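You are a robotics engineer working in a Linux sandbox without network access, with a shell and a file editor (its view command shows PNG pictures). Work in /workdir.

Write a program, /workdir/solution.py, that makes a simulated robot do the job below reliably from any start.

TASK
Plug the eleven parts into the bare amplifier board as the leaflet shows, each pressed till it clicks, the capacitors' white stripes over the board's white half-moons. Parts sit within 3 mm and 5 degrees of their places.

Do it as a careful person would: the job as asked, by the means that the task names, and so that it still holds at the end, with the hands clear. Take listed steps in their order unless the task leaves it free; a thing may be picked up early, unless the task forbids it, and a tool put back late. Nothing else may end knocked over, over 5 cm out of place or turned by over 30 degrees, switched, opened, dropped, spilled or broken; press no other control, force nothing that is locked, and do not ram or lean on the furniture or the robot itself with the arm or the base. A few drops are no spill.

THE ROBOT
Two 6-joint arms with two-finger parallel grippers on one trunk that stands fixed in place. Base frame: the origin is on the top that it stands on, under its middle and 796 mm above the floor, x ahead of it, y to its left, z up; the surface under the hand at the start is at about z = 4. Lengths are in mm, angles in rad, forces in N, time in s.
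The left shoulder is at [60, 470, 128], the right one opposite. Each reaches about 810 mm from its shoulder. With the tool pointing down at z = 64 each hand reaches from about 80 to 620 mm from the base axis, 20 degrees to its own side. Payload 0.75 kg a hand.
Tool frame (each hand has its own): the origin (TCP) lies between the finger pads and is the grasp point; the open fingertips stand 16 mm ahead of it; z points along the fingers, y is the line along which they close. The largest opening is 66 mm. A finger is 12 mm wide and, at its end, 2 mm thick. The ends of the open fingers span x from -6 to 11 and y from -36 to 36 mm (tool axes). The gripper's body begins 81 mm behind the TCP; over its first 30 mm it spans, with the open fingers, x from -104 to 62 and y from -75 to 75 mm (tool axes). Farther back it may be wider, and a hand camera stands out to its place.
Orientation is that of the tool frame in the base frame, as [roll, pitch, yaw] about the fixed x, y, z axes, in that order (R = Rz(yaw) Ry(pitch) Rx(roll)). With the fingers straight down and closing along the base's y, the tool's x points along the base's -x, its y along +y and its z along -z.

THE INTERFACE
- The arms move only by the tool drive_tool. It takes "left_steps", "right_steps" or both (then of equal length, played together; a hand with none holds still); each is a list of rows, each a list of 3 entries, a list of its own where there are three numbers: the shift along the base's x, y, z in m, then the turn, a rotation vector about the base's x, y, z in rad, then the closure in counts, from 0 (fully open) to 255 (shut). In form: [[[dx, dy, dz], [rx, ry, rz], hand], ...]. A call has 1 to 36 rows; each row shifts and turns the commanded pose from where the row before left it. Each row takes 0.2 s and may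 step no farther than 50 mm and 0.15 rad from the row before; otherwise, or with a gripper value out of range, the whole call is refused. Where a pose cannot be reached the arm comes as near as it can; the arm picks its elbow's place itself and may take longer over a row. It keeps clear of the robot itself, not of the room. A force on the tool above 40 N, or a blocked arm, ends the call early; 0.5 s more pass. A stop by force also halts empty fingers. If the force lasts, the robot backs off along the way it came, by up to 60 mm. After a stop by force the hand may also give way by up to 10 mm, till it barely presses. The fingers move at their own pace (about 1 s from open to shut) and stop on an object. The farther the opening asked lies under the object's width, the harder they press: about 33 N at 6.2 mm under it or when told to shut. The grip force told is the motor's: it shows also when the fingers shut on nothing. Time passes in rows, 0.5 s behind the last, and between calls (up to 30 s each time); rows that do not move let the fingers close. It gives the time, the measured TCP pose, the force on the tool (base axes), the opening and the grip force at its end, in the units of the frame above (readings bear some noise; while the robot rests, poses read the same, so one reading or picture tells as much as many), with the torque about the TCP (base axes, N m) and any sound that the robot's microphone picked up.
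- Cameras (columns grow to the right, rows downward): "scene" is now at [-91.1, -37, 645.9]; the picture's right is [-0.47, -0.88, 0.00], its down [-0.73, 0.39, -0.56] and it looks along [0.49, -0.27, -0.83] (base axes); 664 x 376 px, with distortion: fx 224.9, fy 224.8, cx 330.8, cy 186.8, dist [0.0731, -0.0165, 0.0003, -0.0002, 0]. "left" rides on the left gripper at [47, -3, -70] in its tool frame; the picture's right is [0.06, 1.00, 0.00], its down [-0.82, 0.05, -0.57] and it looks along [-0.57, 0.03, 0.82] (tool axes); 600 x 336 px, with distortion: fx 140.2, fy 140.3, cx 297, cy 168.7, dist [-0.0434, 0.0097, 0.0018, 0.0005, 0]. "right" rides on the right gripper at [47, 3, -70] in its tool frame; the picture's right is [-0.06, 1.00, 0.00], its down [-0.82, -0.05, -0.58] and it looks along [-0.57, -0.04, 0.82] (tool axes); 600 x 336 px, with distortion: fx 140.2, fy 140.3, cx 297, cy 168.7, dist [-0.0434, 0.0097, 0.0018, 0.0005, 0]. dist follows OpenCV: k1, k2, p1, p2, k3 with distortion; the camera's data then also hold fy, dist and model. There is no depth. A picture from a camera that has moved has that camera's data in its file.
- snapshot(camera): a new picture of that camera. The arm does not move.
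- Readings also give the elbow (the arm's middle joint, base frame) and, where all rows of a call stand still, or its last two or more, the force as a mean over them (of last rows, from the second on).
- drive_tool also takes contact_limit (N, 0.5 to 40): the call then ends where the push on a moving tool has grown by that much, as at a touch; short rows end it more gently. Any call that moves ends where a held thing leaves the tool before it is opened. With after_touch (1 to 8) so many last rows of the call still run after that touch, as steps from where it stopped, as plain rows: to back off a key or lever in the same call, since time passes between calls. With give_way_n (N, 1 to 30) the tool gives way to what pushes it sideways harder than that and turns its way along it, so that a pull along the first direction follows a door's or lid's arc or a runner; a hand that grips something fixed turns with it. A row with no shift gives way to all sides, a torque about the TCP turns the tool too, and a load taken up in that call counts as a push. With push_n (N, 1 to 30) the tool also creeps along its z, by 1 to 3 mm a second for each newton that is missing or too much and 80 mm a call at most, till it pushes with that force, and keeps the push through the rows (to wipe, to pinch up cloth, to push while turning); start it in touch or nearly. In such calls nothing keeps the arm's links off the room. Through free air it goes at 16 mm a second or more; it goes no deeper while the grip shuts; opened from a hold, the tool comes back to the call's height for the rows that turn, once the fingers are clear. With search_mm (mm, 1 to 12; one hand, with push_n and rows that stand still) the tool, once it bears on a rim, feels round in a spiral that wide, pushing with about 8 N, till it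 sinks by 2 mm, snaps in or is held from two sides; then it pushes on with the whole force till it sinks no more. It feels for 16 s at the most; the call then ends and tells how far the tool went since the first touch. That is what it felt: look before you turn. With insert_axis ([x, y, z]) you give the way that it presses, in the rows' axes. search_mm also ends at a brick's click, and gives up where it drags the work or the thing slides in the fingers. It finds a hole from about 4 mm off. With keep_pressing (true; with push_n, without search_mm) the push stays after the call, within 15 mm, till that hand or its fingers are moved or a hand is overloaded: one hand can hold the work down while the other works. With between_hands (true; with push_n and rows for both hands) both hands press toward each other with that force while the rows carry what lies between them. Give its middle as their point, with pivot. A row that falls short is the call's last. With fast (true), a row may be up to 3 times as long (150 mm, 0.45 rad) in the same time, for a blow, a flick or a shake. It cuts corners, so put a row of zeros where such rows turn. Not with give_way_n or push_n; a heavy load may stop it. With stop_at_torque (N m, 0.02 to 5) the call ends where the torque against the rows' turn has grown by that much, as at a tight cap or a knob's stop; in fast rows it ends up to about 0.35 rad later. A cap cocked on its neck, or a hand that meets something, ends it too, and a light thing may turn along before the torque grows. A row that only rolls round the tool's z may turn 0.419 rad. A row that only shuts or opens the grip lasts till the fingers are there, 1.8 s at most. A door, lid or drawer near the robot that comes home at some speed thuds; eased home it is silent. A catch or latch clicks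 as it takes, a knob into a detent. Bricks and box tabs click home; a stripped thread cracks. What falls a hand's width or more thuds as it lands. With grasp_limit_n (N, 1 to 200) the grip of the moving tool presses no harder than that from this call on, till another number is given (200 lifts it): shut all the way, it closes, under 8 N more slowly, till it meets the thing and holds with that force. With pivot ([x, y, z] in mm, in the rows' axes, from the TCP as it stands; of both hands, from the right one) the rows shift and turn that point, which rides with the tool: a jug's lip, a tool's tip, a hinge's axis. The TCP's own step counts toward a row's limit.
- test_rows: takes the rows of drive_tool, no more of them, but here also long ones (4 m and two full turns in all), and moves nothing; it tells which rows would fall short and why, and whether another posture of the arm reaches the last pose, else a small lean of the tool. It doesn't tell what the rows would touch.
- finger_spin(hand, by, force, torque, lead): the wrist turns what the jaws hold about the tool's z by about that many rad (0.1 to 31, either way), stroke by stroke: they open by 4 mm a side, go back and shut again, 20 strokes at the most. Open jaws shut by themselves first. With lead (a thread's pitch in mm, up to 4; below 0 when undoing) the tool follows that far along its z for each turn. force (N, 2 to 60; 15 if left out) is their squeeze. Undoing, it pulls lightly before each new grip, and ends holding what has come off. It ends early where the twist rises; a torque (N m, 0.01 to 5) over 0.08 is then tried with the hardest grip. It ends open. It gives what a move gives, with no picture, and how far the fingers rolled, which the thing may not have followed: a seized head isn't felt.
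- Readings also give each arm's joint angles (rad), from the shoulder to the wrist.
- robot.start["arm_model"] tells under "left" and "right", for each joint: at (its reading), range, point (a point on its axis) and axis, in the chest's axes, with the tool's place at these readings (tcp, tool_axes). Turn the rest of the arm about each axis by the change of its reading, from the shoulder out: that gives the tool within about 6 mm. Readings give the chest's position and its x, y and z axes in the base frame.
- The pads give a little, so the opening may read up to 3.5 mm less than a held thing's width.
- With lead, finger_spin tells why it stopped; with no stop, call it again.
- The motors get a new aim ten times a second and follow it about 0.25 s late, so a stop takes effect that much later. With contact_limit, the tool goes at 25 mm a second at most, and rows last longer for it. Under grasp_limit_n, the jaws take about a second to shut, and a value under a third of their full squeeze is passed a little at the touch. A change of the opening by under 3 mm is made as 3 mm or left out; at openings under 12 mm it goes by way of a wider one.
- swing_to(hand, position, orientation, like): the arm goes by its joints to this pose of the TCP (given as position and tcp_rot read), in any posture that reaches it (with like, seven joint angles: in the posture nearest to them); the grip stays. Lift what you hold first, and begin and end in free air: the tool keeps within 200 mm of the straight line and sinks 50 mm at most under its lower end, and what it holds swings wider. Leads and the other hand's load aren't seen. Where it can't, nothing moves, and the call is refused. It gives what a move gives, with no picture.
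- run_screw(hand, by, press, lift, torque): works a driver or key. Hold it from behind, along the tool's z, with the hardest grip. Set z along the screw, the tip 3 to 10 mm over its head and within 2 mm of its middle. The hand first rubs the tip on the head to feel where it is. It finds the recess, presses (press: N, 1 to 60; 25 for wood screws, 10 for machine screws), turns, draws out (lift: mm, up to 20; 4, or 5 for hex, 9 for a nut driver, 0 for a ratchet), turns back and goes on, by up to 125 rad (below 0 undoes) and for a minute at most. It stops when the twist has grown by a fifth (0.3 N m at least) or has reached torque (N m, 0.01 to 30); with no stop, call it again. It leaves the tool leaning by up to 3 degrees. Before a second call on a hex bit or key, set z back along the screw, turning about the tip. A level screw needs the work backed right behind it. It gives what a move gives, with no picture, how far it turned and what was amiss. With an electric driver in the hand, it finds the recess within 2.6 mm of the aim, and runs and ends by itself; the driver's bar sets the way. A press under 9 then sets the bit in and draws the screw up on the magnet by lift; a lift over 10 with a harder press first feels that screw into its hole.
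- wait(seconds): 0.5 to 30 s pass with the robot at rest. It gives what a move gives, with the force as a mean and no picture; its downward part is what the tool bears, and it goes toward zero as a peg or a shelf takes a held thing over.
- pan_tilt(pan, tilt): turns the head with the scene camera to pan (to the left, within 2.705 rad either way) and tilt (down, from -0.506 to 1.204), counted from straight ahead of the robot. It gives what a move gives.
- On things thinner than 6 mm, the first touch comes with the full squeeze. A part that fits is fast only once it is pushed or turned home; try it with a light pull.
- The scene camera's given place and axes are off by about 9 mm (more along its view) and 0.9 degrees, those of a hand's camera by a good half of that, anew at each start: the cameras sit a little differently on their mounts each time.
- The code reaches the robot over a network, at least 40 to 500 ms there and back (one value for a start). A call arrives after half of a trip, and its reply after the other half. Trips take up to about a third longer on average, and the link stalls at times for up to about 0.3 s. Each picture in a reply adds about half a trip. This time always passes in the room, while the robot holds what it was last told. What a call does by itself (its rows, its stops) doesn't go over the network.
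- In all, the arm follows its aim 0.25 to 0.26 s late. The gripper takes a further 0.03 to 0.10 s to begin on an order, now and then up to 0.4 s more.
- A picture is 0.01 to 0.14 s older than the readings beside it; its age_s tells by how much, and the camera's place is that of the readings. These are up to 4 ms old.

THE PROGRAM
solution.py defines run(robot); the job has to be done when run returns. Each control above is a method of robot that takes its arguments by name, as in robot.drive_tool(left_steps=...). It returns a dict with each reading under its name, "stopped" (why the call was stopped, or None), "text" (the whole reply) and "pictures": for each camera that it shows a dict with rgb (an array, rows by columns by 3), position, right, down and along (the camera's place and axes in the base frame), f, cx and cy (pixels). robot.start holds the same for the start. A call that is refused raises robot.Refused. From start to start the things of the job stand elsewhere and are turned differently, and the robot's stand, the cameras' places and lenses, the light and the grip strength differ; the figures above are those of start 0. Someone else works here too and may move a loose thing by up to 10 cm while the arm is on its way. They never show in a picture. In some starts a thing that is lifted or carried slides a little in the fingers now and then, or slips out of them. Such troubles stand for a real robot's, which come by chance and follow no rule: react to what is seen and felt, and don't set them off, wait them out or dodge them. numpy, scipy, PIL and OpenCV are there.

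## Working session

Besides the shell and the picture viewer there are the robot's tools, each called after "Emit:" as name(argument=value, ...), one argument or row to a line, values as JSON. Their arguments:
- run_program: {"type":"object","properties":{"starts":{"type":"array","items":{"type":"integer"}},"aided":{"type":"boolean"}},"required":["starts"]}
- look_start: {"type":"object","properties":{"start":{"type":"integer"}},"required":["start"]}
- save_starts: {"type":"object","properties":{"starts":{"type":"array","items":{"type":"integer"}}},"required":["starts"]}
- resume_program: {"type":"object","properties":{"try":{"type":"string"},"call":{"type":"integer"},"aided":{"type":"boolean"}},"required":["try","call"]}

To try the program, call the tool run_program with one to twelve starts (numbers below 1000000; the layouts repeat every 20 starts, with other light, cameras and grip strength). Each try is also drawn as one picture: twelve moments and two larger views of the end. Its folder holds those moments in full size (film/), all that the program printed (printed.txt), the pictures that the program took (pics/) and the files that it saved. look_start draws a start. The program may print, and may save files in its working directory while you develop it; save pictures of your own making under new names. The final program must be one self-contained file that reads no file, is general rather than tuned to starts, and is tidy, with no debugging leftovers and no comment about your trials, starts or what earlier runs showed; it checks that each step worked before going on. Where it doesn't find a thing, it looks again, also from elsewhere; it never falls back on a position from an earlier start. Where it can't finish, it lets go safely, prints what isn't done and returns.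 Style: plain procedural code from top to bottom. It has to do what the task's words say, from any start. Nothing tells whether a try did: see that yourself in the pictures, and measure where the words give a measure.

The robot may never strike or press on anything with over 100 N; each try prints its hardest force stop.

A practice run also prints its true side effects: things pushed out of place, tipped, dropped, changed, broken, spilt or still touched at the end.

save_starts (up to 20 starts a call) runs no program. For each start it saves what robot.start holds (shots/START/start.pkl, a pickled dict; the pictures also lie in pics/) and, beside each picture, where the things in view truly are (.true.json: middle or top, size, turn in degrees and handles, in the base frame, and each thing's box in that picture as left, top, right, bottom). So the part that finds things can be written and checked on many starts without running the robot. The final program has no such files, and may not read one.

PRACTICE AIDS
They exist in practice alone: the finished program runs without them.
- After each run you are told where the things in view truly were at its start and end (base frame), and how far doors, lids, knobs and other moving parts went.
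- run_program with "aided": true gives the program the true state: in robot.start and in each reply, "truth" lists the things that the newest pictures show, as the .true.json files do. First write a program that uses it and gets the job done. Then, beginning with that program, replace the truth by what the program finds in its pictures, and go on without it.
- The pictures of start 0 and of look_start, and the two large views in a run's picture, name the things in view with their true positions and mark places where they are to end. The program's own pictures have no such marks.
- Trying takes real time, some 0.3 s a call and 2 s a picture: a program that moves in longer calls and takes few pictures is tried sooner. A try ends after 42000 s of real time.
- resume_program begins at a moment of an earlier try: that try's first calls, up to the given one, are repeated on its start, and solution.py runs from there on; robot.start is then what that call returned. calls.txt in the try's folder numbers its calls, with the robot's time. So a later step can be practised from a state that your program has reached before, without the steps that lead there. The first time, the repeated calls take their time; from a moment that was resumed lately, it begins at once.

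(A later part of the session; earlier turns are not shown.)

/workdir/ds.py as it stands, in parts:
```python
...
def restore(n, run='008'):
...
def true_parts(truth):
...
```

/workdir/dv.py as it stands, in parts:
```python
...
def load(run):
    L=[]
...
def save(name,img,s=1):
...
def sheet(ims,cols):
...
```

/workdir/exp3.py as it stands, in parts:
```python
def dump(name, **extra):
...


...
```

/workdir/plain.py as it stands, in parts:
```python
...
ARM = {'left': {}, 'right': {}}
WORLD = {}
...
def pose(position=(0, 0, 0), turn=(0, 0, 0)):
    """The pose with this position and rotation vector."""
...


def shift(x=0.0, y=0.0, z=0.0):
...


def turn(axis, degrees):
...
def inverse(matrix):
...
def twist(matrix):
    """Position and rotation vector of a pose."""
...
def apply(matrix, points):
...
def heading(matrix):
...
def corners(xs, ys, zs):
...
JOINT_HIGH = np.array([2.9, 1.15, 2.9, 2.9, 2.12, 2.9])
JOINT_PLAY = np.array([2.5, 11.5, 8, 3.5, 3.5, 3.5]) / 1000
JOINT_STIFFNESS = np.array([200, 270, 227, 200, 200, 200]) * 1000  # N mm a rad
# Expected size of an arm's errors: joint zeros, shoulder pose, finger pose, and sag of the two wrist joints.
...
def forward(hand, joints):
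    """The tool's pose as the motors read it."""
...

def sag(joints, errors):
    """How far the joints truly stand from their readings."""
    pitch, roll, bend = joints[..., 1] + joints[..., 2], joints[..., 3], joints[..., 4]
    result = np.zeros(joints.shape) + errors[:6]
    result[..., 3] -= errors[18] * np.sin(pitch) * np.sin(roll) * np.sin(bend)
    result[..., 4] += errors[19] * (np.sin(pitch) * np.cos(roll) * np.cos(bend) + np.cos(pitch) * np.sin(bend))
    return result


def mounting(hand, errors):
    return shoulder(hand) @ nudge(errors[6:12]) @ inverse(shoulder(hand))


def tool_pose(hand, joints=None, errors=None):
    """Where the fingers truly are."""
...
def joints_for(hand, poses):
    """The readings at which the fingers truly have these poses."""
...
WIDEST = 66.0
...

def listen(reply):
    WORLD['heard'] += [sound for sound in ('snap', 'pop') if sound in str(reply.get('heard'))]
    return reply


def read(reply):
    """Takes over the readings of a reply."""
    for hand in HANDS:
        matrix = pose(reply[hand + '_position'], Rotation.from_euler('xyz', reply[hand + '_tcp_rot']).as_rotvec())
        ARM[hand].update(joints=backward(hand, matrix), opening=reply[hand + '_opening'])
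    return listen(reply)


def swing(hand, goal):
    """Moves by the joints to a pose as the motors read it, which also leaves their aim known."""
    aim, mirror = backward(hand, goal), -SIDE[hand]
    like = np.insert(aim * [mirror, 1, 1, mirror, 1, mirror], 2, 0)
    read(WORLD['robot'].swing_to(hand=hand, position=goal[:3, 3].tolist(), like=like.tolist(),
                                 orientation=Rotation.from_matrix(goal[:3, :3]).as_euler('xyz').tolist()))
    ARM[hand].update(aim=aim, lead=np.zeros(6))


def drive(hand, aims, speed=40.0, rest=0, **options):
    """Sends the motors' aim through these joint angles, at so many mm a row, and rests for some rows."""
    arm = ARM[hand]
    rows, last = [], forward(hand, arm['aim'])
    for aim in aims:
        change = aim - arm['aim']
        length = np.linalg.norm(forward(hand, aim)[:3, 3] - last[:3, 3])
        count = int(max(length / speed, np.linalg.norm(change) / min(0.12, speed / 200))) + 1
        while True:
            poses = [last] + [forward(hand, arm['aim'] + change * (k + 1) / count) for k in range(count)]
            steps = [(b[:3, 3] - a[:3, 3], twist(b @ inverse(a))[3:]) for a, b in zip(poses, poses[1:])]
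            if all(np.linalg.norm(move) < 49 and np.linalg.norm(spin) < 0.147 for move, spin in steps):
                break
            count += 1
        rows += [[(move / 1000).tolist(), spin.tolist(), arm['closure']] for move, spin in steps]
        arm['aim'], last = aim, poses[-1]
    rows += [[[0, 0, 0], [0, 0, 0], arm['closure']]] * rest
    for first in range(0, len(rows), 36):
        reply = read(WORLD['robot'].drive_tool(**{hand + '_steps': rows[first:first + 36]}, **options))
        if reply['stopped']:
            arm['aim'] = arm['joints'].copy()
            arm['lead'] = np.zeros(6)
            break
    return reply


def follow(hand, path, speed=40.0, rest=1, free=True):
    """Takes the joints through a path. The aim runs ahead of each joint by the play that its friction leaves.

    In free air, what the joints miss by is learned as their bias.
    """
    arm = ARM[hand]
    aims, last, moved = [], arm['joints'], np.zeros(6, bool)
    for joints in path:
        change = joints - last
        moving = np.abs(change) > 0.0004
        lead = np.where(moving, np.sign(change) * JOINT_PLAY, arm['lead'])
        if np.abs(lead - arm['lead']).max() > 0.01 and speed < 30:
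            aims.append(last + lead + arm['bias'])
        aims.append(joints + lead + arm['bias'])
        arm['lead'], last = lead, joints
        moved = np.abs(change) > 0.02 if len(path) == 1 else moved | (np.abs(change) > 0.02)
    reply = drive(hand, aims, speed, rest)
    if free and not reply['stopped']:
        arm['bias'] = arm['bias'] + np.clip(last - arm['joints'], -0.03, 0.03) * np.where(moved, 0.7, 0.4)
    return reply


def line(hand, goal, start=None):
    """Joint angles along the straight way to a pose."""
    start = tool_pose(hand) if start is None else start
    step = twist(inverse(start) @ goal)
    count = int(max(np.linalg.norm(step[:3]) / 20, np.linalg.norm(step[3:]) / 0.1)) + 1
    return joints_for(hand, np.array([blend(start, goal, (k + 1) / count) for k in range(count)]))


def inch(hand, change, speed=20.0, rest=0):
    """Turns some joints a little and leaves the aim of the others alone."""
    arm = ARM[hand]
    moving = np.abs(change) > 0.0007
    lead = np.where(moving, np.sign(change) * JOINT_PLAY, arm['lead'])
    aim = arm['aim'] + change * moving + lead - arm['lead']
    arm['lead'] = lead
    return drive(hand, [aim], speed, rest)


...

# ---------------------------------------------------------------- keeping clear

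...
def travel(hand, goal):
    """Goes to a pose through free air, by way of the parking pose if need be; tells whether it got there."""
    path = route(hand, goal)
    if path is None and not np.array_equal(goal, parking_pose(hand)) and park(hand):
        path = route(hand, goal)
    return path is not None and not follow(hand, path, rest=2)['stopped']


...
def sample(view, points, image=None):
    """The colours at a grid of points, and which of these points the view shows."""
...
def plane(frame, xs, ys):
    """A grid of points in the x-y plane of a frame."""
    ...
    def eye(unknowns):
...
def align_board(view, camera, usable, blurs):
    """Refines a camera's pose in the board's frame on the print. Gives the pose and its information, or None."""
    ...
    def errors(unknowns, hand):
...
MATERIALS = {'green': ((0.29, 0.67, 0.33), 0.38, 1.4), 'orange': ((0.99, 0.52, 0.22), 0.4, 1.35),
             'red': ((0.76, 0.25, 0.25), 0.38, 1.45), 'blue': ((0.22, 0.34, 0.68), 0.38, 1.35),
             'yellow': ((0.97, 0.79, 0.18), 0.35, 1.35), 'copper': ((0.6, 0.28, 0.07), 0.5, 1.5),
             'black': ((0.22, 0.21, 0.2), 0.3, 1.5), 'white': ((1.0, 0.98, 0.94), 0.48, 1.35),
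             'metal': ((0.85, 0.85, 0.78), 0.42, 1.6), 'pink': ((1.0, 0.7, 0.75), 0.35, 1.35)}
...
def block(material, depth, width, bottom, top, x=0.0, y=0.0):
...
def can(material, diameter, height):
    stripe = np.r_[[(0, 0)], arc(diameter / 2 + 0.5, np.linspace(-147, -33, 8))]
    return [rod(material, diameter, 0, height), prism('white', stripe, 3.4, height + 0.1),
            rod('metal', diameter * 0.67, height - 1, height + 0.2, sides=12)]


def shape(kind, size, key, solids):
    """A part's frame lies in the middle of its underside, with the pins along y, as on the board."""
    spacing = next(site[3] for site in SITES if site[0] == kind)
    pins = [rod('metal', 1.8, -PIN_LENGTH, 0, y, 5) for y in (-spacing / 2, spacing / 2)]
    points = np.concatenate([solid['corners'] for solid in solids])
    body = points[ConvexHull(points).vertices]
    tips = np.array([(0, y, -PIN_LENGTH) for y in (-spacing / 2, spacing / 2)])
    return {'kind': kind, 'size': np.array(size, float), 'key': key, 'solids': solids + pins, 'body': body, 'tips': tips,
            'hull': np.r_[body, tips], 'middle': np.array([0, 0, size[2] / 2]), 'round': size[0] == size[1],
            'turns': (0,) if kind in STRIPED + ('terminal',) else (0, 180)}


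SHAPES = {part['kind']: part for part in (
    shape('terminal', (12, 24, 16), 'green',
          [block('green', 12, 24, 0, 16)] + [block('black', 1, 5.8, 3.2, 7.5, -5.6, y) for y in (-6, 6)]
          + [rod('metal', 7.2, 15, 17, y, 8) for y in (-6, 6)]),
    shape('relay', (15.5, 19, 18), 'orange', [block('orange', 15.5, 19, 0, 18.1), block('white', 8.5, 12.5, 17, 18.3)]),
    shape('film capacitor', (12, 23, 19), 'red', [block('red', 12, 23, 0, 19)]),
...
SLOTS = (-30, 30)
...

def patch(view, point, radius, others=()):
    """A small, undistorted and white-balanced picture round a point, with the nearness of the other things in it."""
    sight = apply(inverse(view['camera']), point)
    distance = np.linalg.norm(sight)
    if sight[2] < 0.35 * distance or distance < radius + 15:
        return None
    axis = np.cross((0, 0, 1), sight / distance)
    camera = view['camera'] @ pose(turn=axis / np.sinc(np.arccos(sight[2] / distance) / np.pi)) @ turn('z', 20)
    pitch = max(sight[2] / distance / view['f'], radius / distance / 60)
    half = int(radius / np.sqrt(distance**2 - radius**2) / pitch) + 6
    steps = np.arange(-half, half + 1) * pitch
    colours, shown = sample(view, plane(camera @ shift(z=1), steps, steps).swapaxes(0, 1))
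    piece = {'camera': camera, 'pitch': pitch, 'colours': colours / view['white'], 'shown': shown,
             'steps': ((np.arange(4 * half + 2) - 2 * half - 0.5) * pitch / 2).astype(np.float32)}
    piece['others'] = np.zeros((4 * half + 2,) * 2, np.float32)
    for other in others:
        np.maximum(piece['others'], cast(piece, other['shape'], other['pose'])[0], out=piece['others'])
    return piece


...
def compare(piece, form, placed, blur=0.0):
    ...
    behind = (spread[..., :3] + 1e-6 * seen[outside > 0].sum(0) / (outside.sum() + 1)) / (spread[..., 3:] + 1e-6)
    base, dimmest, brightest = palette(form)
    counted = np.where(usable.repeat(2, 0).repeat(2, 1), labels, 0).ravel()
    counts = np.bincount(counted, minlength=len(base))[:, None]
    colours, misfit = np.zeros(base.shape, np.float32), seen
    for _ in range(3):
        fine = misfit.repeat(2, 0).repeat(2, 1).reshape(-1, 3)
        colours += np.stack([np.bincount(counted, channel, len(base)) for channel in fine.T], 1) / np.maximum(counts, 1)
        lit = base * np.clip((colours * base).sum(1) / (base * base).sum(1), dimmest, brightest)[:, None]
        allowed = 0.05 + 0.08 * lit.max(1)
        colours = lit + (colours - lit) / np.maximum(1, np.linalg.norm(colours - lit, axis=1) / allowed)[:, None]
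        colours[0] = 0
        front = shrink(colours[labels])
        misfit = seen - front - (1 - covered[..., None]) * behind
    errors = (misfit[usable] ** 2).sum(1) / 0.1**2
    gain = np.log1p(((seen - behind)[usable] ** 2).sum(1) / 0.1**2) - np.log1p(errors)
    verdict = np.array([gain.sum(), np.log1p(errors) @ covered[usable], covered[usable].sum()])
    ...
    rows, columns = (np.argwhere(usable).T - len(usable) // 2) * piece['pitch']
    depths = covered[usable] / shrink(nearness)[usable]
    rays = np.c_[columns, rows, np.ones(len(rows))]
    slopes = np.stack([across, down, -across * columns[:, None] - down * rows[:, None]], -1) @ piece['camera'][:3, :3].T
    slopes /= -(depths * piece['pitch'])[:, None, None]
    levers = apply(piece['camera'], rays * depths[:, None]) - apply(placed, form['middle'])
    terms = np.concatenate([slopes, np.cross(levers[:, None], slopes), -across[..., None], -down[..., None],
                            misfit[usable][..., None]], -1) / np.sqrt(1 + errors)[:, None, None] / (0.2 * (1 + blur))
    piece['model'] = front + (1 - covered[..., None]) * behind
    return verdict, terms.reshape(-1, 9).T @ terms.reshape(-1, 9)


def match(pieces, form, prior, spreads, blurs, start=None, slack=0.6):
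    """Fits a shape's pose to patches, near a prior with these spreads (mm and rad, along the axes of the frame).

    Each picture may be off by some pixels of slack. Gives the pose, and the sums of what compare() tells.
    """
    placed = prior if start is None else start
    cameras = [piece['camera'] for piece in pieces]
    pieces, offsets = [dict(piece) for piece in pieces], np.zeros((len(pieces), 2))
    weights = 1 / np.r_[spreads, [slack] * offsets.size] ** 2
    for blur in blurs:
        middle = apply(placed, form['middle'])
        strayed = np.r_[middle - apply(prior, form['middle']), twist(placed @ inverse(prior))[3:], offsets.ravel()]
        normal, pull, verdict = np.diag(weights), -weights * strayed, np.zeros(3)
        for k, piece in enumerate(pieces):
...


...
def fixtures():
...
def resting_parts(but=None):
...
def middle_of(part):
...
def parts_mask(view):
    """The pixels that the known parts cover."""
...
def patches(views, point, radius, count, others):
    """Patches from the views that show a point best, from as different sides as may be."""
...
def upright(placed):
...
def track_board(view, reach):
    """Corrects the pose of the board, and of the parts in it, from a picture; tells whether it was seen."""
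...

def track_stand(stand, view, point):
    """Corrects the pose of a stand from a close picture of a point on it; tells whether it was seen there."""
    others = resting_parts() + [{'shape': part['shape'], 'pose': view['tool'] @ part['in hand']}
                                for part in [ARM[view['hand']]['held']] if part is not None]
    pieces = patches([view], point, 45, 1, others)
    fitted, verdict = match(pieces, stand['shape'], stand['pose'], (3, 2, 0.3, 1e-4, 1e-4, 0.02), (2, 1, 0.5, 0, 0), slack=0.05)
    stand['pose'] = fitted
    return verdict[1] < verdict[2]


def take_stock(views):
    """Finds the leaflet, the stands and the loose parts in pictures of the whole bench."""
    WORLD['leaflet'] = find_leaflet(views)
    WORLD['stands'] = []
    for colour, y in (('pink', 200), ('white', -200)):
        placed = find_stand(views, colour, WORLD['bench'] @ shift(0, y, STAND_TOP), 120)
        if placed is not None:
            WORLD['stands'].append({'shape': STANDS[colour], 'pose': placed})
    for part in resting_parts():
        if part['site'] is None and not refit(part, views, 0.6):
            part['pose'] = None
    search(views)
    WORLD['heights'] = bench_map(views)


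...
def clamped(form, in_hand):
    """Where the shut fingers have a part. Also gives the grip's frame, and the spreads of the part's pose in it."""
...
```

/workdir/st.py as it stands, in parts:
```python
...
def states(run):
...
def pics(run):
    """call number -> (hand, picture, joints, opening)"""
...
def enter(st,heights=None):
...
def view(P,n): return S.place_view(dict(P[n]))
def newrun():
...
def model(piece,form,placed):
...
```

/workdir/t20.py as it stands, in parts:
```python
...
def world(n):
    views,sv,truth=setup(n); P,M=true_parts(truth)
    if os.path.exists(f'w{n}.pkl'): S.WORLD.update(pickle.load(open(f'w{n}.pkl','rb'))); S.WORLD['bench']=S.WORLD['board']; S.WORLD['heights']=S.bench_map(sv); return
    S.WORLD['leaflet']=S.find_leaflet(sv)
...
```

```bash
cd /workdir; cat > g2.py <<'E'
from st import *
import sys
data=[]
for run,lim in (('009_start12',2000),('009_start22',1100)):
    newrun(); ST=states(run); P=pics(run); first=None; cnt=0
    for s in ST:
        if s[1]>lim: break
        if s[0]=='pick': first=None
        if s[0]!='measure_grip': continue
        enter(s); h=[h for h in S.HANDS if S.ARM[h]['held']][0]; p=S.ARM[h]['held']
        if first is None: first=p['in hand']; cnt=0
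        cnt+=1
        if cnt>3 or s[1] not in P: continue
        v=view(P,s[1]); data.append((run[-2:],s[1],cnt,p['shape']['kind'],first,dict(v,camera=S.ARM[h]['eye'])))
pickle.dump(data,open('grips.pkl','wb')); print(len(data))
E
python g2.py; cat > g3.py <<'E'
from st import *
data=pickle.load(open('grips.pkl','rb'))
M0=dict(S.MATERIALS)
def setshade(k):
    for n,(b,lo,hi) in M0.items(): S.MATERIALS[n]=(b,lo*k,hi)
    for f in S.SHAPES.values(): f.pop('palette',None)
R={}
for name,shade,mask,sp in (('plain',1,0,0),('shade',.35,0,0),('mask',1,1,0),('both',.35,1,0),('wide',.35,0,1),('widemask',.35,1,1)):
    setshade(shade); out=[]
    for run,n,cnt,kind,first,v in data:
        f=S.SHAPES[kind]; prior,frame,spreads=S.clamped(f,first)
        if abs(first[1,2])>.7: out.append([np.nan]*6); continue
        close=dict(v,camera=S.inverse(frame)@v['camera'],free=v['free'] if mask else np.ones_like(v['free'])); prior=S.inverse(frame)@prior
        pc=[S.patch(close,S.apply(prior,f['middle']),np.linalg.norm(f['size'])/2+10)]
        pl,vd=S.match(pc,f,prior,(2,.2,2 if sp else .1,.01,.08 if sp else .005,spreads[5]),(2,1,.5,0,0),slack=.05)
        d=S.apply(pl,f['middle'])-S.apply(prior,f['middle']); t=np.degrees(S.twist(pl@S.inverse(prior))[3:])
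        out.append([d[0],d[2],t[1],t[2],vd[0]/max(vd[2],1),vd[1]/max(vd[2],1)])
    R[name]=np.array(out); print(name.ljust(9),np.nanmedian(R[name],0),np.nanstd(R[name],0))
for k,d in enumerate(data):
    if d[2]==3 or d[2]==1 and k%2: print(d[0],d[1],d[2],d[3][:5],'%3d'%np.degrees(np.arccos(-d[4][2,2])),*[R[n][k,0].round(1) for n in ('plain','shade','mask','both')],R['both'][k,3:].round(1),R['widemask'][k,:3].round(1))
E
python g3.py
```

```text
135
plain     [ 0.23 -0.02  0.05 -0.03  1.78  0.41] [0.81 0.05 0.12 2.69 0.77 0.23]
shade     [ 0.23 -0.01  0.05 -0.03  1.87  0.32] [0.8  0.05 0.11 2.75 0.74 0.21]
mask      [ 0.23 -0.01  0.04  0.02  2.62  0.34] [0.84 0.04 0.11 1.97 1.05 0.22]
both      [ 0.23 -0.    0.03  0.01  2.72  0.29] [0.83 0.04 0.11 1.91 1.02 0.2 ]
wide      [ 0.16 -0.76  0.65 -0.02  1.95  0.27] [1.26 1.01 2.81 2.57 0.76 0.2 ]
widemask  [ 0.18 -0.5   0.55  0.02  2.83  0.25] [1.16 0.97 2.62 1.8  1.05 0.19]
12 105 3 termi   0 -0.0 -0.0 -0.0 -0.0 [-0.3  1.4  0.2] [ 0.2 -0.6  1.7]
12 139 1 termi   0 0.1 0.1 0.1 0.1 [0.1 2.7 0.2] [ 0.3 -0.3  0.7]
12 143 3 termi   0 0.2 0.3 0.2 0.2 [0.2 1.3 0.1] [ 0.2  0.1 -0.3]
12 216 3 termi  89 0.8 0.8 0.7 0.7 [0.  3.6 0.3] [ 2.9  1.4 -0.5]
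12 240 1 termi  44 0.3 0.3 0.3 0.3 [-0.1  4.3  0.3] [ 0.2 -0.3  0.1]
12 244 3 termi  44 0.2 0.2 0.2 0.2 [-0.2  2.2  0.5] [ 0.  -0.6 -0.3]
12 310 3 termi   0 0.2 0.2 0.2 0.2 [-0.4  1.5  0.2] [ 0.4 -0.5  2.3]
12 330 1 relay   0 -0.2 -0.3 -0.2 -0.2 [-0.1  2.9  0.2] [ 0.1 -0.6  0.5]
12 334 3 relay   0 -0.2 -0.3 -0.3 -0.3 [-0.2  1.8  0.3] [-0.1 -0.4  0.9]
12 381 3 relay   0 0.2 0.1 0.1 0.1 [0.1 1.9 0.3] [ 0.2 -0.4  2.6]
12 418 1 relay   0 -0.8 -0.8 -0.8 -0.8 [0.1 1.7 0.4] [-1.1  0.2  7.5]
12 422 3 relay   0 0.3 0.6 0.4 0.6 [0.2 1.8 0.2] [-1.   0.9  7.8]
12 482 3 relay  74 -0.7 -0.7 -0.7 -0.7 [-0.   3.4  0.3] [-2.  -1.6  1.2]
12 504 1 relay  44 -0.0 -0.0 -0.2 -0.2 [0.2 3.2 0.5] [ 1.3 -0.7 -1.1]
12 508 3 relay  44 -1.3 -1.4 -1.5 -1.6 [0.2 2.7 0.3] [-2.5  0.3  1.8]
12 570 3 film  134 -0.0 -0.0 -0.1 -0.1 [-0.   4.5  0.1] [ 0.2  0.9 -0.2]
12 598 1 film   44 0.3 0.3 0.4 0.4 [0.1 4.7 0.1] [ 0.1 -0.8  0.6]
12 602 3 film   44 0.3 0.3 0.3 0.3 [0.  2.8 0.1] [ 0.2 -0.3  0.3]
12 633 3 film   15 1.9 2.0 2.0 2.0 [-0.   2.1  0.1] [ 2.1 -0.1  1.2]
12 669 1 film   90 -0.0 -0.0 0.1 0.1 [0.9 2.9 0.3] [ 0.2 -0.1  7.8]
12 673 3 film   90 -1.0 -1.0 -0.8 -0.8 [0.5 4.  0.5] [-3.6 -1.9  2.6]
12 709 3 film   44 0.9 0.9 0.9 0.9 [0.1 3.9 0.1] [0.9 0.2 0.9]
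12 730 1 film    0 0.3 0.3 0.3 0.3 [-0.1  3.7  0.1] [ 0.6 -0.5  0.8]
12 734 3 film    0 0.2 0.2 0.2 0.2 [0.2 2.1 0.2] [ 0.8 -0.9  1.6]
12 800 3 choke 134 2.9 2.6 3.5 3.3 [-0.2  3.2  0.8] [ 2.1 -2.6 -3.5]
12 823 1 choke  44 -0.2 -0.2 -0.2 -0.2 [-0.2  4.7  0.2] [-0.3 -0.2 -0.3]
12 828 3 choke  44 -0.2 -0.2 -0.1 -0.1 [-0.   1.6  0.1] [-0.1 -0.  -1.4]
12 892 3 blue   29 1.5 1.6 1.4 1.4 [-2.9  2.9  0.3] [0.3 0.4 2.1]
12 947 1 blue   89 -0.7 -0.7 -0.5 -0.6 [-2.4  1.4  0.3] [-1.3 -0.5 -1.1]
12 951 3 blue   89 -0.4 -0.4 -0.2 -0.2 [-3.3  3.6  0.2] [-1.6 -0.9 -3.5]
12 984 3 blue   44 0.4 0.4 0.4 0.4 [8.3 2.7 0.5] [ 0.1 -2.1 -2.4]
12 1022 1 trans  15 -0.1 -0.1 -0.1 -0.1 [-0.2  3.   0.4] [-0.1  0.  -0.9]
12 1026 3 trans  15 -0.0 -0.0 -0.1 -0.0 [-0.   2.4  0.3] [-0.3  0.4 -0.2]
22 105 3 termi   0 0.4 0.4 0.4 0.4 [-0.4  1.2  0.2] [ 0.6 -0.6  1. ]
22 136 1 termi   0 -0.2 -0.1 -0.1 -0.1 [0.2 2.7 0.4] [ 0.2 -0.5  2.6]
22 140 3 termi   0 0.1 0.2 0.1 0.1 [-0.   1.3  0.2] [-0.2 -0.1  2.3]
22 184 3 relay   0 0.2 0.1 0.2 0.1 [0.  2.1 0.3] [ 0.3 -0.4  0.9]
22 212 1 relay  15 0.6 0.5 0.5 0.5 [-0.3  2.6  0.5] [0.4 0.1 2.9]
22 216 3 relay  15 0.8 0.6 0.8 0.7 [-0.7  1.8  0.4] [-0.3  0.9  5.8]
22 258 3 film   15 1.2 1.2 1.3 1.3 [0.4 2.2 0.1] [1.1 0.3 1.7]
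22 281 1 choke   0 -0.2 -0.1 -0.1 -0.1 [0.2 3.3 0.2] [-0.1 -0.4  5.2]
22 285 3 choke   0 0.2 0.2 0.2 0.2 [0.  2.  0.1] [ 0.3 -0.4  2.1]
22 377 3 choke  89 -0.3 -0.2 -0.2 -0.2 [-0.2  4.3  0.2] [-0.8 -0.4 -0.7]
22 408 1 choke  43 0.5 0.5 0.5 0.5 [0.3 4.3 0.2] [ 0.5 -0.4 -1.2]
22 413 3 choke  43 0.4 0.4 0.4 0.4 [-0.1  3.   0.1] [ 0.2 -0.8 -1.6]
22 448 3 choke 134 0.3 0.3 0.3 0.3 [-0.1  4.5  0.2] [-0.2 -1.5  2.2]
22 478 1 choke  44 0.5 0.5 0.5 0.5 [0.2 3.9 0.3] [ 0.5 -0.7 -2.6]
22 482 3 choke  44 0.3 0.3 0.3 0.3 [0.  1.  0.1] [ 0.3 -0.5 -3.3]
22 561 3 choke 105 0.8 0.8 0.9 0.8 [-0.6  3.8  0.4] [ 1.7  0.8 -0.1]
22 596 1 choke  46 0.3 0.3 0.3 0.3 [0.3 5.2 0.2] [ 0.1 -0.6  0.9]
22 600 3 choke  46 0.7 0.7 0.7 0.7 [0.2 3.2 0.1] [ 0.1 -1.6 -0.4]
22 626 3 choke  15 -0.4 -0.4 -0.3 -0.3 [-0.   1.5  0.2] [-0.4 -1.   4.3]
22 650 1 blue   29 -0.9 -1.0 -1.3 -1.3 [-3.3  3.2  0.6] [-0.5 -0.6  2.7]
22 740 3 blue   90 -0.2 -0.2 -0.0 -0.0 [-1.7  3.3  0.4] [-1.9 -1.2 -3.6]
22 766 1 blue   44 0.7 0.7 0.8 0.8 [2.9 2.9 0.5] [-0.4 -2.7  0.4]
22 770 3 blue   44 0.3 0.3 0.4 0.4 [9.8 1.1 0.6] [-0.3 -2.8 -1.4]
22 792 3 blue    0 0.7 0.7 0.5 0.5 [2.1 1.8 0.2] [ 0.7 -0.3  1.3]
22 828 1 blue  105 -2.2 -2.2 -1.9 -1.9 [2.2 1.6 0.6] [-1.5  0.3  4.7]
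22 832 3 blue  105 -2.2 -2.3 -2.0 -2.0 [1.9 4.  0.3] [-2.2 -0.   1.6]
22 896 3 blue   44 -0.2 -0.2 0.1 0.1 [6.1 2.  0.8] [ 0.3  0.2 -1. ]
22 970 1 coole   0 0.1 -0.3 0.1 -0.2 [-1.   1.4  0.9] [ 0.5 -1.  -5.7]
22 974 3 coole   0 -0.2 -0.3 -0.2 -0.3 [-0.2  0.8  0.8] [ 0.1 -1.7 -1.4]
22 1020 3 trans  44 0.1 0.1 0.1 0.1 [-0.2  2.9  0.7] [-0.1 -0.9 -0.3]
22 1049 1 trans   0 -0.4 -0.4 -0.4 -0.4 [-0.3  3.2  0.4] [-0.4 -0.1  0.5]
22 1053 3 trans   0 -1.0 -1.0 -1.0 -1.0 [-0.1  2.5  0.7] [-0.4 -1.5  0.5]
22 1089 3 tall    0 0.9 0.8 0.8 0.8 [-0.6  2.   0.3] [ 0.6 -0.2  2.1]
```

```bash
cd /workdir; grep -c "track_board.*True" runs/009*/trace.txt; grep "track_board.*False" runs/009*/trace.txt | cut -c1-90 | head -20; cat > g4.py <<'E'
from st import *
import re
ims=[]
for run in ('009_start12','009_start22'):
    ns=[int(l.split()[0]) for l in open(f'runs/{run}/trace.txt') if 'track_board' in l and 'False' in l][:12:3]
    newrun(); ST=states(run); P=pics(run)
    for n in ns:
        s=[s for s in ST if s[1]<=n][-1]; enter(s); v=view(P,n)
        u=v['free']&~S.parts_mask(v); im=v['rgb'].copy(); im[~u]=im[~u]//2+np.uint8([90,0,90])
        cam=S.inverse(S.WORLD['board'])@v['camera']; print(run,n,S.align_board(v,cam,u,(2,1,.5,0,0)) is not None)
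        ims.append(im[40:300,120:480])
save('a',sheet(ims,4))
E
python g4.py
```

```text
runs/009_start12/trace.txt:28
runs/009_start22/trace.txt:36
runs/009_start12/trace.txt:508 1041.7    - track_board view 3 = False [0. 0. 0.] [0. 0. 0.
runs/009_start12/trace.txt:892 1773.9    - track_board view 3 = False [0. 0. 0.] [0. 0. 0.
runs/009_start12/trace.txt:1024 2021.9    - track_board view 12 = False [0. 0. 0.] [0. 0. 
runs/009_start12/trace.txt:1026 2023.0    - track_board view 12 = False [0. 0. 0.] [0. 0. 
runs/009_start12/trace.txt:1028 2024.1    - track_board view 12 = False [0. 0. 0.] [0. 0. 
runs/009_start12/trace.txt:1030 2025.3    - track_board view 12 = False [0. 0. 0.] [0. 0. 
runs/009_start12/trace.txt:1032 2026.4    - track_board view 12 = False [0. 0. 0.] [0. 0. 
runs/009_start12/trace.txt:1034 2027.5    - track_board view 12 = False [0. 0. 0.] [0. 0. 
runs/009_start22/trace.txt:285  543.4    - track_board view 3 = False [0. 0. 0.] [0. 0. 0.
runs/009_start22/trace.txt:682 1452.8    - track_board view 12 = False [0. 0. 0.] [0. 0. 0
runs/009_start22/trace.txt:1133 2368.3    - track_board view 12 = False [0. 0. 0.] [0. 0. 
runs/009_start22/trace.txt:1341 2862.2    - track_board view 12 = False [0. 0. 0.] [0. 0. 
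runs/009_start22/trace.txt:1558 3408.7    - track_board view 12 = False [0. 0. 0.] [0. 0. 
009_start12 508 False
009_start12 1026 False
009_start12 1032 False
009_start22 285 False
009_start22 1341 False
```

View /workdir/v/a.png

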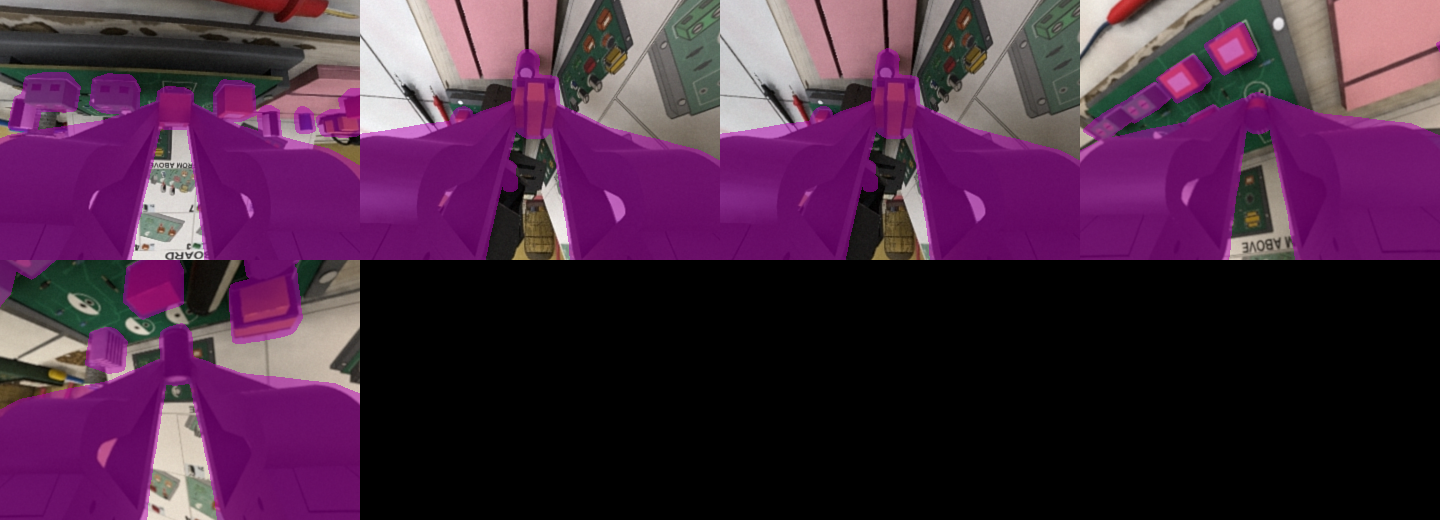

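```bash
cd /workdir; cat > t24.py <<'E'
from ds import *
for n in (22,24,28,31,40,43):
    views,truth=restore(n); parts,M=true_parts(truth); W=pickle.load(open(f'w{n}.pkl','rb'))
    W=W if isinstance(W,dict) else [w for w in W if isinstance(w,dict) and 'parts' in w][0]
    S.WORLD.update(W); s=''
    for p in W['parts']:
        p['shape']=f=S.SHAPES[p['shape']['kind']]
        if len(f['turns'])>1 or p['pose'] is None or not S.upright(p['pose']): continue
        pcs=S.patches(views,S.middle_of(p),np.linalg.norm(f['size'])/2+8,5,S.fixtures()+S.resting_parts(p))
        g=[S.match(pcs,f,p['pose']@S.turn('z',a),(3,5,.5,.005,.005,.02),(.5,0,0))[1] for a in (0,180)]
        t=min(parts,key=lambda t:np.linalg.norm(t['c']-S.middle_of(p)))
        s+=' |%s %d/%d g%d d%d m%d'%(f['kind'][:4],S.heading(p['pose']),t['yaw']+90,g[0][0],g[0][0]-g[1][0],g[1][1]-g[0][1])
    print(n,s)
E
python t24.py
```

```text
22  |tall 176/180 g6446 d3070 m2890 |blue 175/180 g2546 d844 m774 |term 0/0 g11886 d211 m181 |term 0/0 g8713 d23 m17
24  |tall 176/180 g6276 d3010 m2828 |tall 4/0 g9960 d5463 m5306 |term 0/0 g8600 d62 m47
28  |tall 175/180 g7659 d3390 m3154 |tall 0/0 g4939 d2574 m2479 |term 0/0 g9064 d9 m8
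31  |tall 176/180 g6128 d2969 m2781 |term 1/0 g9305 d52 m38 |term 1/0 g8263 d35 m19
40  |tall 175/180 g6597 d2901 m2721 |tall 3/0 g11084 d5744 m5558 |term 0/0 g8790 d144 m137 |term -179/0 g8445 d2 m4
43  |tall 173/179 g7661 d3371 m3142 |tall 2/0 g5454 d2666 m2494 |term 0/0 g9446 d86 m72 |term 179/-1 g9889 d40 m31
```

```bash
cd /workdir; cat > t25.py <<'E'
from st import *
ims=[]
run='009_start12'; ST=states(run); P=pics(run)
s=[s for s in ST if s[0]=='pick'][0]; enter(s)
p=S.WORLD['parts'][1]
for n in [n for n in P if 80<=n<=96]:
    v=view(P,n); pc=S.patch(v,S.middle_of(p),18); a,b=model(pc,p['shape'],p['pose']); ims+=[cv2.resize(np.clip(a*1.6,0,255).astype(np.uint8),(240,240)),cv2.resize(b,(240,240),interpolation=cv2.INTER_AREA)]
save('a',sheet(ims,6))
E
python t25.py
```

```text
(no output)
```

View /workdir/v/a.png

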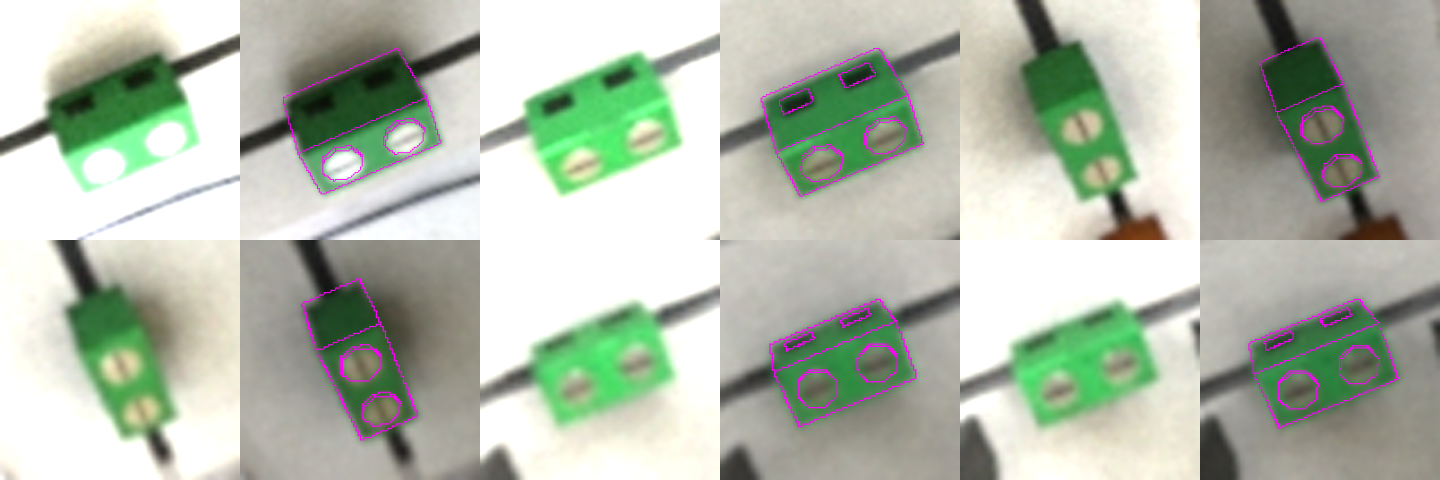

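```bash
cd /workdir; cp -r src src_old; python - <<'E'
import re
def sub(path,old,new,cnt=1):
    s=open(path).read(); assert old in s,(path,old[:50]); open(path,'w').write(s.replace(old,new,cnt))
def cut(path,start,end,new):
    s=open(path).read(); a=s.index(start); b=s.index(end,a); open(path,'w').write(s[:a]+new+s[b:])
B='src/10_base.py'
sub(B,"JOINT_PLAY = np.array([2.5, 11.5, 8, 3.5, 3.5, 3.5]) / 1000\n",
"""# How far each joint stays behind its aim by friction (unloaded, and more by load), and how far it droops by load.
JOINT_PLAY = np.array([[1.9, 3, 4, 2.5, 3, 3.2], [0, 11.5, 4.5, 0, 0, 0]]) / 1000
JOINT_DROOP = np.array([0, 21.5, 8, 7, 5, 0]) / 1000
""")
cut(B,"def sag(","def mounting",'''def loads(joints):
    """The pull of the arm's weight on each joint, up to about one."""
    lift, pitch, roll, bend = joints[..., 1], joints[..., 1] + joints[..., 2], joints[..., 3], joints[..., 4]
    elbow = np.sin(pitch) + 0.35 * (np.sin(pitch) * np.cos(bend) + np.cos(pitch) * np.cos(roll) * np.sin(bend))
    forearm = -np.sin(pitch) * np.sin(roll) * np.sin(bend)
    wrist = np.sin(pitch) * np.cos(roll) * np.cos(bend) + np.cos(pitch) * np.sin(bend)
    return np.stack([0 * lift, 0.7 * np.sin(lift + 0.2) + elbow / 2, elbow, forearm, wrist, 0 * lift], -1)


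def sag(joints, errors):
    """How far the joints truly stand from their readings."""
    return errors[:6] + loads(joints) * [0, 0, 0, errors[18], errors[19], 0]


''')
M='src/20_move.py'
cut(M,"def listen","def read",'''def listen(reply):
    """Counts the clicks of parts that go home and of parts that come out."""
    for sound in ('snap', 'pop'):
        WORLD[sound + 's'] += sound in str(reply.get('heard'))
    return reply


''')
sub(M,"ARM[hand].update(aim=aim, lead=np.zeros(6))","ARM[hand].update(aim=aim, sides=np.zeros(6))")
sub(M,"def drive(hand, aims, speed=40.0, rest=0, **options):","def drive(hand, aims, speed=40.0, rest=1):")
sub(M,"rows[first:first + 36]}, **options))","rows[first:first + 36]}))")
sub(M,"""            arm['aim'] = arm['joints'].copy()
            arm['lead'] = np.zeros(6)
""","""            arm.update(aim=arm['joints'].copy(), sides=np.zeros(6))
""")
cut(M,"def follow(","def line(",'''def play(joints):
    return JOINT_PLAY[0] + JOINT_PLAY[1] * abs(loads(joints))


def motor_aim(joints, sides):
    """The aim at which the joints come to rest at these angles, when they turn to these sides."""
    return joints - JOINT_DROOP * loads(joints) + sides * play(joints)


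def follow(hand, path, speed=40.0, rest=1):
    """Takes the joints through a path."""
    arm = ARM[hand]
    aims, last = [], arm['joints']
    for joints in path:
        sides = np.where(abs(joints - last) > 0.0004, np.sign(joints - last), arm['sides'])
        if speed < 30 and np.any(sides != arm['sides']):
            aims.append(motor_aim(last, sides))
        aims.append(motor_aim(joints, sides))
        arm['sides'], last = sides, joints
    return drive(hand, aims, speed, rest)


''')
cut(M,"def inch(","# ---------------------------------------------------------------- keeping clear",'''def lower(hand, goal, height, depth):
    """Takes the tool to a height over a pose, and lowers it through that pose to a depth under it.

    Each joint is first turned back past its play, so that it comes from the same side every time.
    """
    high, near, deep = joints_for(hand, np.array([shift(z=z) @ goal for z in (height + 2, height, -depth)]))
    sides = ARM[hand]['sides'] = np.where(deep > near - 0.0002, 1, -1)
    back = motor_aim(high - 0.003 * sides, -sides)
    return drive(hand, [back, back, motor_aim(near, sides), motor_aim(deep, sides)], 4.5)


def bear(hand, point, force):
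    """Has a point of the tool push straight down with a force; with none, the joints go slack where they are."""
    joints = ARM[hand]['joints']
    drops = [(apply(tool_pose(hand), point) - apply(tool_pose(hand, joints + step), point))[2] for step in np.eye(6) * 1e-4]
    wind = force * np.array(drops) * 1e4 / JOINT_STIFFNESS
    sides = ARM[hand]['sides'] = np.clip(wind / play(joints), -1, 1)
    return drive(hand, [motor_aim(joints, sides) + wind], 6)


def set_opening(hand, opening):
    ARM[hand]['closure'] = int(round(np.clip(255 * (1 - opening / WIDEST), 0, 255)))
    return drive(hand, [])


''')
sub(M,"""    return path is not None and not follow(hand, path, rest=2)['stopped']
""","""    if path is None or follow(hand, path, rest=2)['stopped']:
        return False
    if abs(ARM[hand]['joints'] - path[-1]).max() > 0.03:
        swing(hand, forward(hand, path[-1]))
    return True
""")
H='src/40_shapes.py'
sub(H,"np.linspace(-147, -33, 8)","np.linspace(-143.5, -36.5, 8)")
sub(H,"STRIPED + ('terminal',)","STRIPED")
sub(H,"[block('green', 12, 24, 0, 16)] + [block('black', 1, 5.8, 3.2, 7.5, -5.6, y) for y in (-6, 6)]","[block('green', 12, 24, 0, 16)] + [block('black', 12.2, 5.8, 3.2, 7.5, 0, y) for y in (-6, 6)]")
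sub(H,"    piece['model'] = front + (1 - covered[..., None]) * behind\n","")
sub(H,"(base * base).sum(1), dimmest, brightest)","(base * base).sum(1), dimmest * piece['shade'], brightest)")
sub(H,"'shown': shown,\n","'shown': shown, 'shade': shade,\n")
sub(H,"def patch(view, point, radius, others=()):","def patch(view, point, radius, others=(), shade=1.0):")
sub(H,"    placed = prior if start is None else start\n","    placed, verdict = prior if start is None else start, np.zeros(3)\n")
F='src/50_find.py'
cut(F,"def track_stand","def take_stock",'''def track_stand(stand, view, point):
    """Corrects a stand's pose across its slots from their dark lines; tells whether the picture agrees with it."""
    xs, ys = np.arange(-52, 52.1, 0.25), np.arange(-69, 70, 3.0)
    points = plane(stand['pose'], xs, ys)
    colours, shown = sample(dict(view, free=view['free'] & ~parts_mask(view)), points)
    grey = colours.mean(2)
    dark = np.minimum(2.5 * (1 - grey / (cv2.morphologyEx(grey, cv2.MORPH_CLOSE, np.ones((33, 1))) + 1)), 1)
    profile = np.r_[[-0.5] * 16, [1] * 17, [-0.5] * 16][:, None] / 17
    weights = cv2.erode(shown.astype(np.float32), np.ones((33, 1))) / (1 + np.sum((points - point) ** 2, -1) / 30**2)
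    lines = cv2.filter2D(dark, -1, profile) * weights
    pivot = apply(inverse(stand['pose']), point)[1]
    moves = corners(np.arange(-12, 12.1, 0.25), np.arange(-0.1, 0.101, 0.005), [0])
    rows = [(slot + moves[:, :1] - moves[:, 1:2] * (ys - pivot) - xs[0]) * 4 for slot in SLOTS]
    scores, counts = (sum(map_coordinates(layer, [row, 0 * row + np.arange(len(ys))], order=1).sum(1) for row in rows)
                      for layer in (lines, weights))
    best = np.argmax(scores / (counts + 2) - 3 * moves[:, 1] ** 2)
    if scores[best] > 0.3 * counts[best] and counts[best] > 3:
        stand['pose'] = stand['pose'] @ pose((moves[best, 0], pivot, 0), (0, 0, moves[best, 1])) @ shift(y=-pivot)
        return True
    return np.median(counts) < 4


''')
E
cat src/[0-6]*.py > plain.py; cat > t26.py <<'E'
from st import *
import time
for run in ('009_start12','009_start22'):
    newrun(); ST=states(run); P=pics(run); k=0
    for s in ST:
        if s[0] not in('track_stand','refit') or s[1] not in P or s[1]>700: continue
        if s[0]=='refit' and s[1]>300: continue
        enter(s); v=view(P,s[1]); c=S.apply(v['tool'],S.CONTACT)
        st=min(S.WORLD['stands'],key=lambda a:np.linalg.norm(a['pose'][:3,3]-c)); l=S.apply(S.inverse(st['pose']),c)
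        if abs(l[1])>75 or abs(l[0])>58: continue
        l[2]=0; l[0]=30*np.sign(l[0]); pt=S.apply(st['pose'],l); old=st['pose']
        ps=[S.apply(S.inverse(old),p['pose'][:3,3]) for p in S.resting_parts() if S.upright(p['pose'])]
        t=time.time(); ok=S.track_stand(st,v,pt); d=S.apply(S.inverse(old)@st['pose'],l)-l
        print(run[-2:],s[1],s[0][:5],ok,'dx %.1f yaw %.1f'%(d[0],S.heading(S.inverse(old)@st['pose'])),'lean %d'%np.degrees(np.arccos(-v['tool'][2,2])),'part',[round(q[0]-l[0],1) for q in ps if np.linalg.norm((q-l)[:2])<12],'%.2fs'%(time.time()-t))
E
python t26.py
```

```text
12 94 refit True dx 1.0 yaw 0.0 lean 0 part [np.float64(1.1)] 0.04s
12 96 refit True dx 1.2 yaw 0.0 lean 0 part [np.float64(1.4)] 0.04s
12 131 refit True dx -0.7 yaw -0.0 lean 0 part [np.float64(-0.1)] 0.04s
12 133 refit True dx -1.0 yaw -0.0 lean 0 part [np.float64(-0.6)] 0.03s
12 242 track True dx 0.0 yaw 0.0 lean 44 part [] 0.04s
12 244 track True dx 0.0 yaw 0.0 lean 53 part [] 0.04s
12 254 refit True dx 12.0 yaw -1.1 lean 50 part [np.float64(0.0)] 0.04s
12 298 refit True dx 0.0 yaw 0.0 lean 1 part [np.float64(1.0)] 0.04s
12 300 refit True dx 0.0 yaw 0.3 lean 1 part [np.float64(0.5)] 0.04s
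12 511 track True dx -0.0 yaw -0.0 lean 46 part [] 0.04s
12 513 track True dx -0.2 yaw -0.0 lean 45 part [] 0.04s
12 523 track True dx 12.1 yaw 3.4 lean 45 part [] 0.04s
12 525 track True dx 9.5 yaw 2.9 lean 44 part [] 0.04s
12 527 track True dx 7.1 yaw 4.0 lean 46 part [] 0.04s
12 600 track True dx 12.0 yaw 3.2 lean 43 part [] 0.04s
12 602 track True dx 8.0 yaw 0.6 lean 44 part [] 0.04s
12 605 track True dx 6.5 yaw -2.0 lean 44 part [] 0.04s
12 607 track True dx 3.5 yaw -0.9 lean 44 part [] 0.04s
22 93 refit True dx 1.2 yaw 0.0 lean 0 part [np.float64(0.9)] 0.04s
22 95 refit True dx 1.0 yaw 0.0 lean 0 part [np.float64(1.4)] 0.05s
22 128 refit True dx -1.5 yaw -0.6 lean 0 part [np.float64(-0.6)] 0.04s
22 130 refit True dx -1.5 yaw 0.0 lean 0 part [np.float64(-1.4)] 0.06s
22 172 refit True dx 1.5 yaw 0.3 lean 0 part [np.float64(0.8)] 0.04s
22 174 refit True dx 1.5 yaw 0.3 lean 0 part [np.float64(1.7)] 0.04s
22 205 refit True dx 0.0 yaw 0.0 lean 14 part [np.float64(-0.2)] 0.04s
22 207 refit True dx 0.0 yaw 0.0 lean 14 part [np.float64(-0.4)] 0.05s
22 246 refit True dx -1.5 yaw -1.1 lean 15 part [np.float64(-0.4)] 0.04s
22 248 refit True dx -1.7 yaw -1.1 lean 14 part [np.float64(-1.3)] 0.04s
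22 274 refit True dx 0.7 yaw 0.6 lean 1 part [np.float64(1.1)] 0.04s
22 276 refit True dx 1.0 yaw 0.6 lean 0 part [np.float64(1.0)] 0.04s
22 410 track True dx 1.0 yaw 0.0 lean 45 part [] 0.04s
22 413 track True dx -1.7 yaw -0.0 lean 43 part [] 0.04s
22 415 track True dx 0.2 yaw -0.0 lean 45 part [] 0.04s
22 598 track True dx -0.2 yaw -0.3 lean 44 part [] 0.05s
22 600 track True dx 0.3 yaw -0.6 lean 45 part [] 0.04s
```

```bash
cd /workdir
grep -n "^def " src/20_move.py src/50_find.py | awk -F'[ (]' '{printf "%s ",$2}'; echo; grep -n "free=\|inch(\|trim(\|landing(\|'lead'\|'bias'\|'heard'" src/*.py | cut -c1-110
```

```text
listen read swing drive play motor_aim follow line lower bear set_opening cells raise_map headroom widened hand_points route travel over rise parking_pose park fixtures resting_parts middle_of floor_under parts_mask layers typical mosaic patches find_stand unlikeness likeness peaks coloured_spots blocked_spots lying_attitudes laid upright spreads_at sweep guesses recognise merit difference adopt search find_leaflet map_points bench_map height_map call_up survey nearer_hand look_from inspect refit move_fixture track_board locate_board track_stand take_stock look_round 
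src/20_move.py:8:        WORLD[sound + 's'] += sound in str(reply.get('heard'))
src/30_see.py:92:                free=np.ones(picture['rgb'].shape[:2], bool))
src/50_find.py:311:        views = [dict(view, free=view['free'] & ~parts_mask(view)) for view in views]
src/50_find.py:454:    colours, shown = sample(dict(view, free=view['free'] & ~parts_mask(view)), points)
src/65_handle.py:47:    close = dict(view, camera=inverse(frame) @ ARM[hand]['eye'], free=np.ones_like(view['f
src/65_handle.py:74:    follow(hand, line(hand, shift(z=clear + 2) @ goal), 10, free=False)
src/65_handle.py:75:    follow(hand, line(hand, goal), 5, rest=2, free=False)
src/65_handle.py:76:    trim(hand, goal, CONTACT, 1.2)
src/65_handle.py:78:        inch(hand, landing(hand, goal, CONTACT) * [0, 1, 0, 0, 0, 0], 5)
src/65_handle.py:128:    trim(hand, shift(z=PIN_LENGTH) @ goal, pins, 0.5)
src/65_handle.py:129:    inch(hand, landing(hand, shift(z=-1) @ goal, pins) * [0, 1, 0, 0, 0, 0], 3, rest=1)
src/65_handle.py:141:        if 'snap' in WORLD['heard'] or bear(hand, point, force)['stopped']:
src/65_handle.py:143:    return 'snap' in WORLD['heard']
src/65_handle.py:157:    WORLD['heard'] = [sound for sound in WORLD['heard'] if sound != 'snap']
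src/65_handle.py:160:        inch(hand, landing(hand, shift(z=-2.5) @ goal, CONTACT) * [0, 1, 0, 0, 0, 0], 3, 
src/65_handle.py:193:    trim(hand, goal, TIP, 0.8)
src/65_handle.py:194:    inch(hand, landing(hand, shift(z=-3) @ goal, TIP) * [0, 1, 0, 0, 0, 0], 3)
src/70_main.py:11:                     'closure': 0, 'held': None, 'bias': np.zeros(6)}
```

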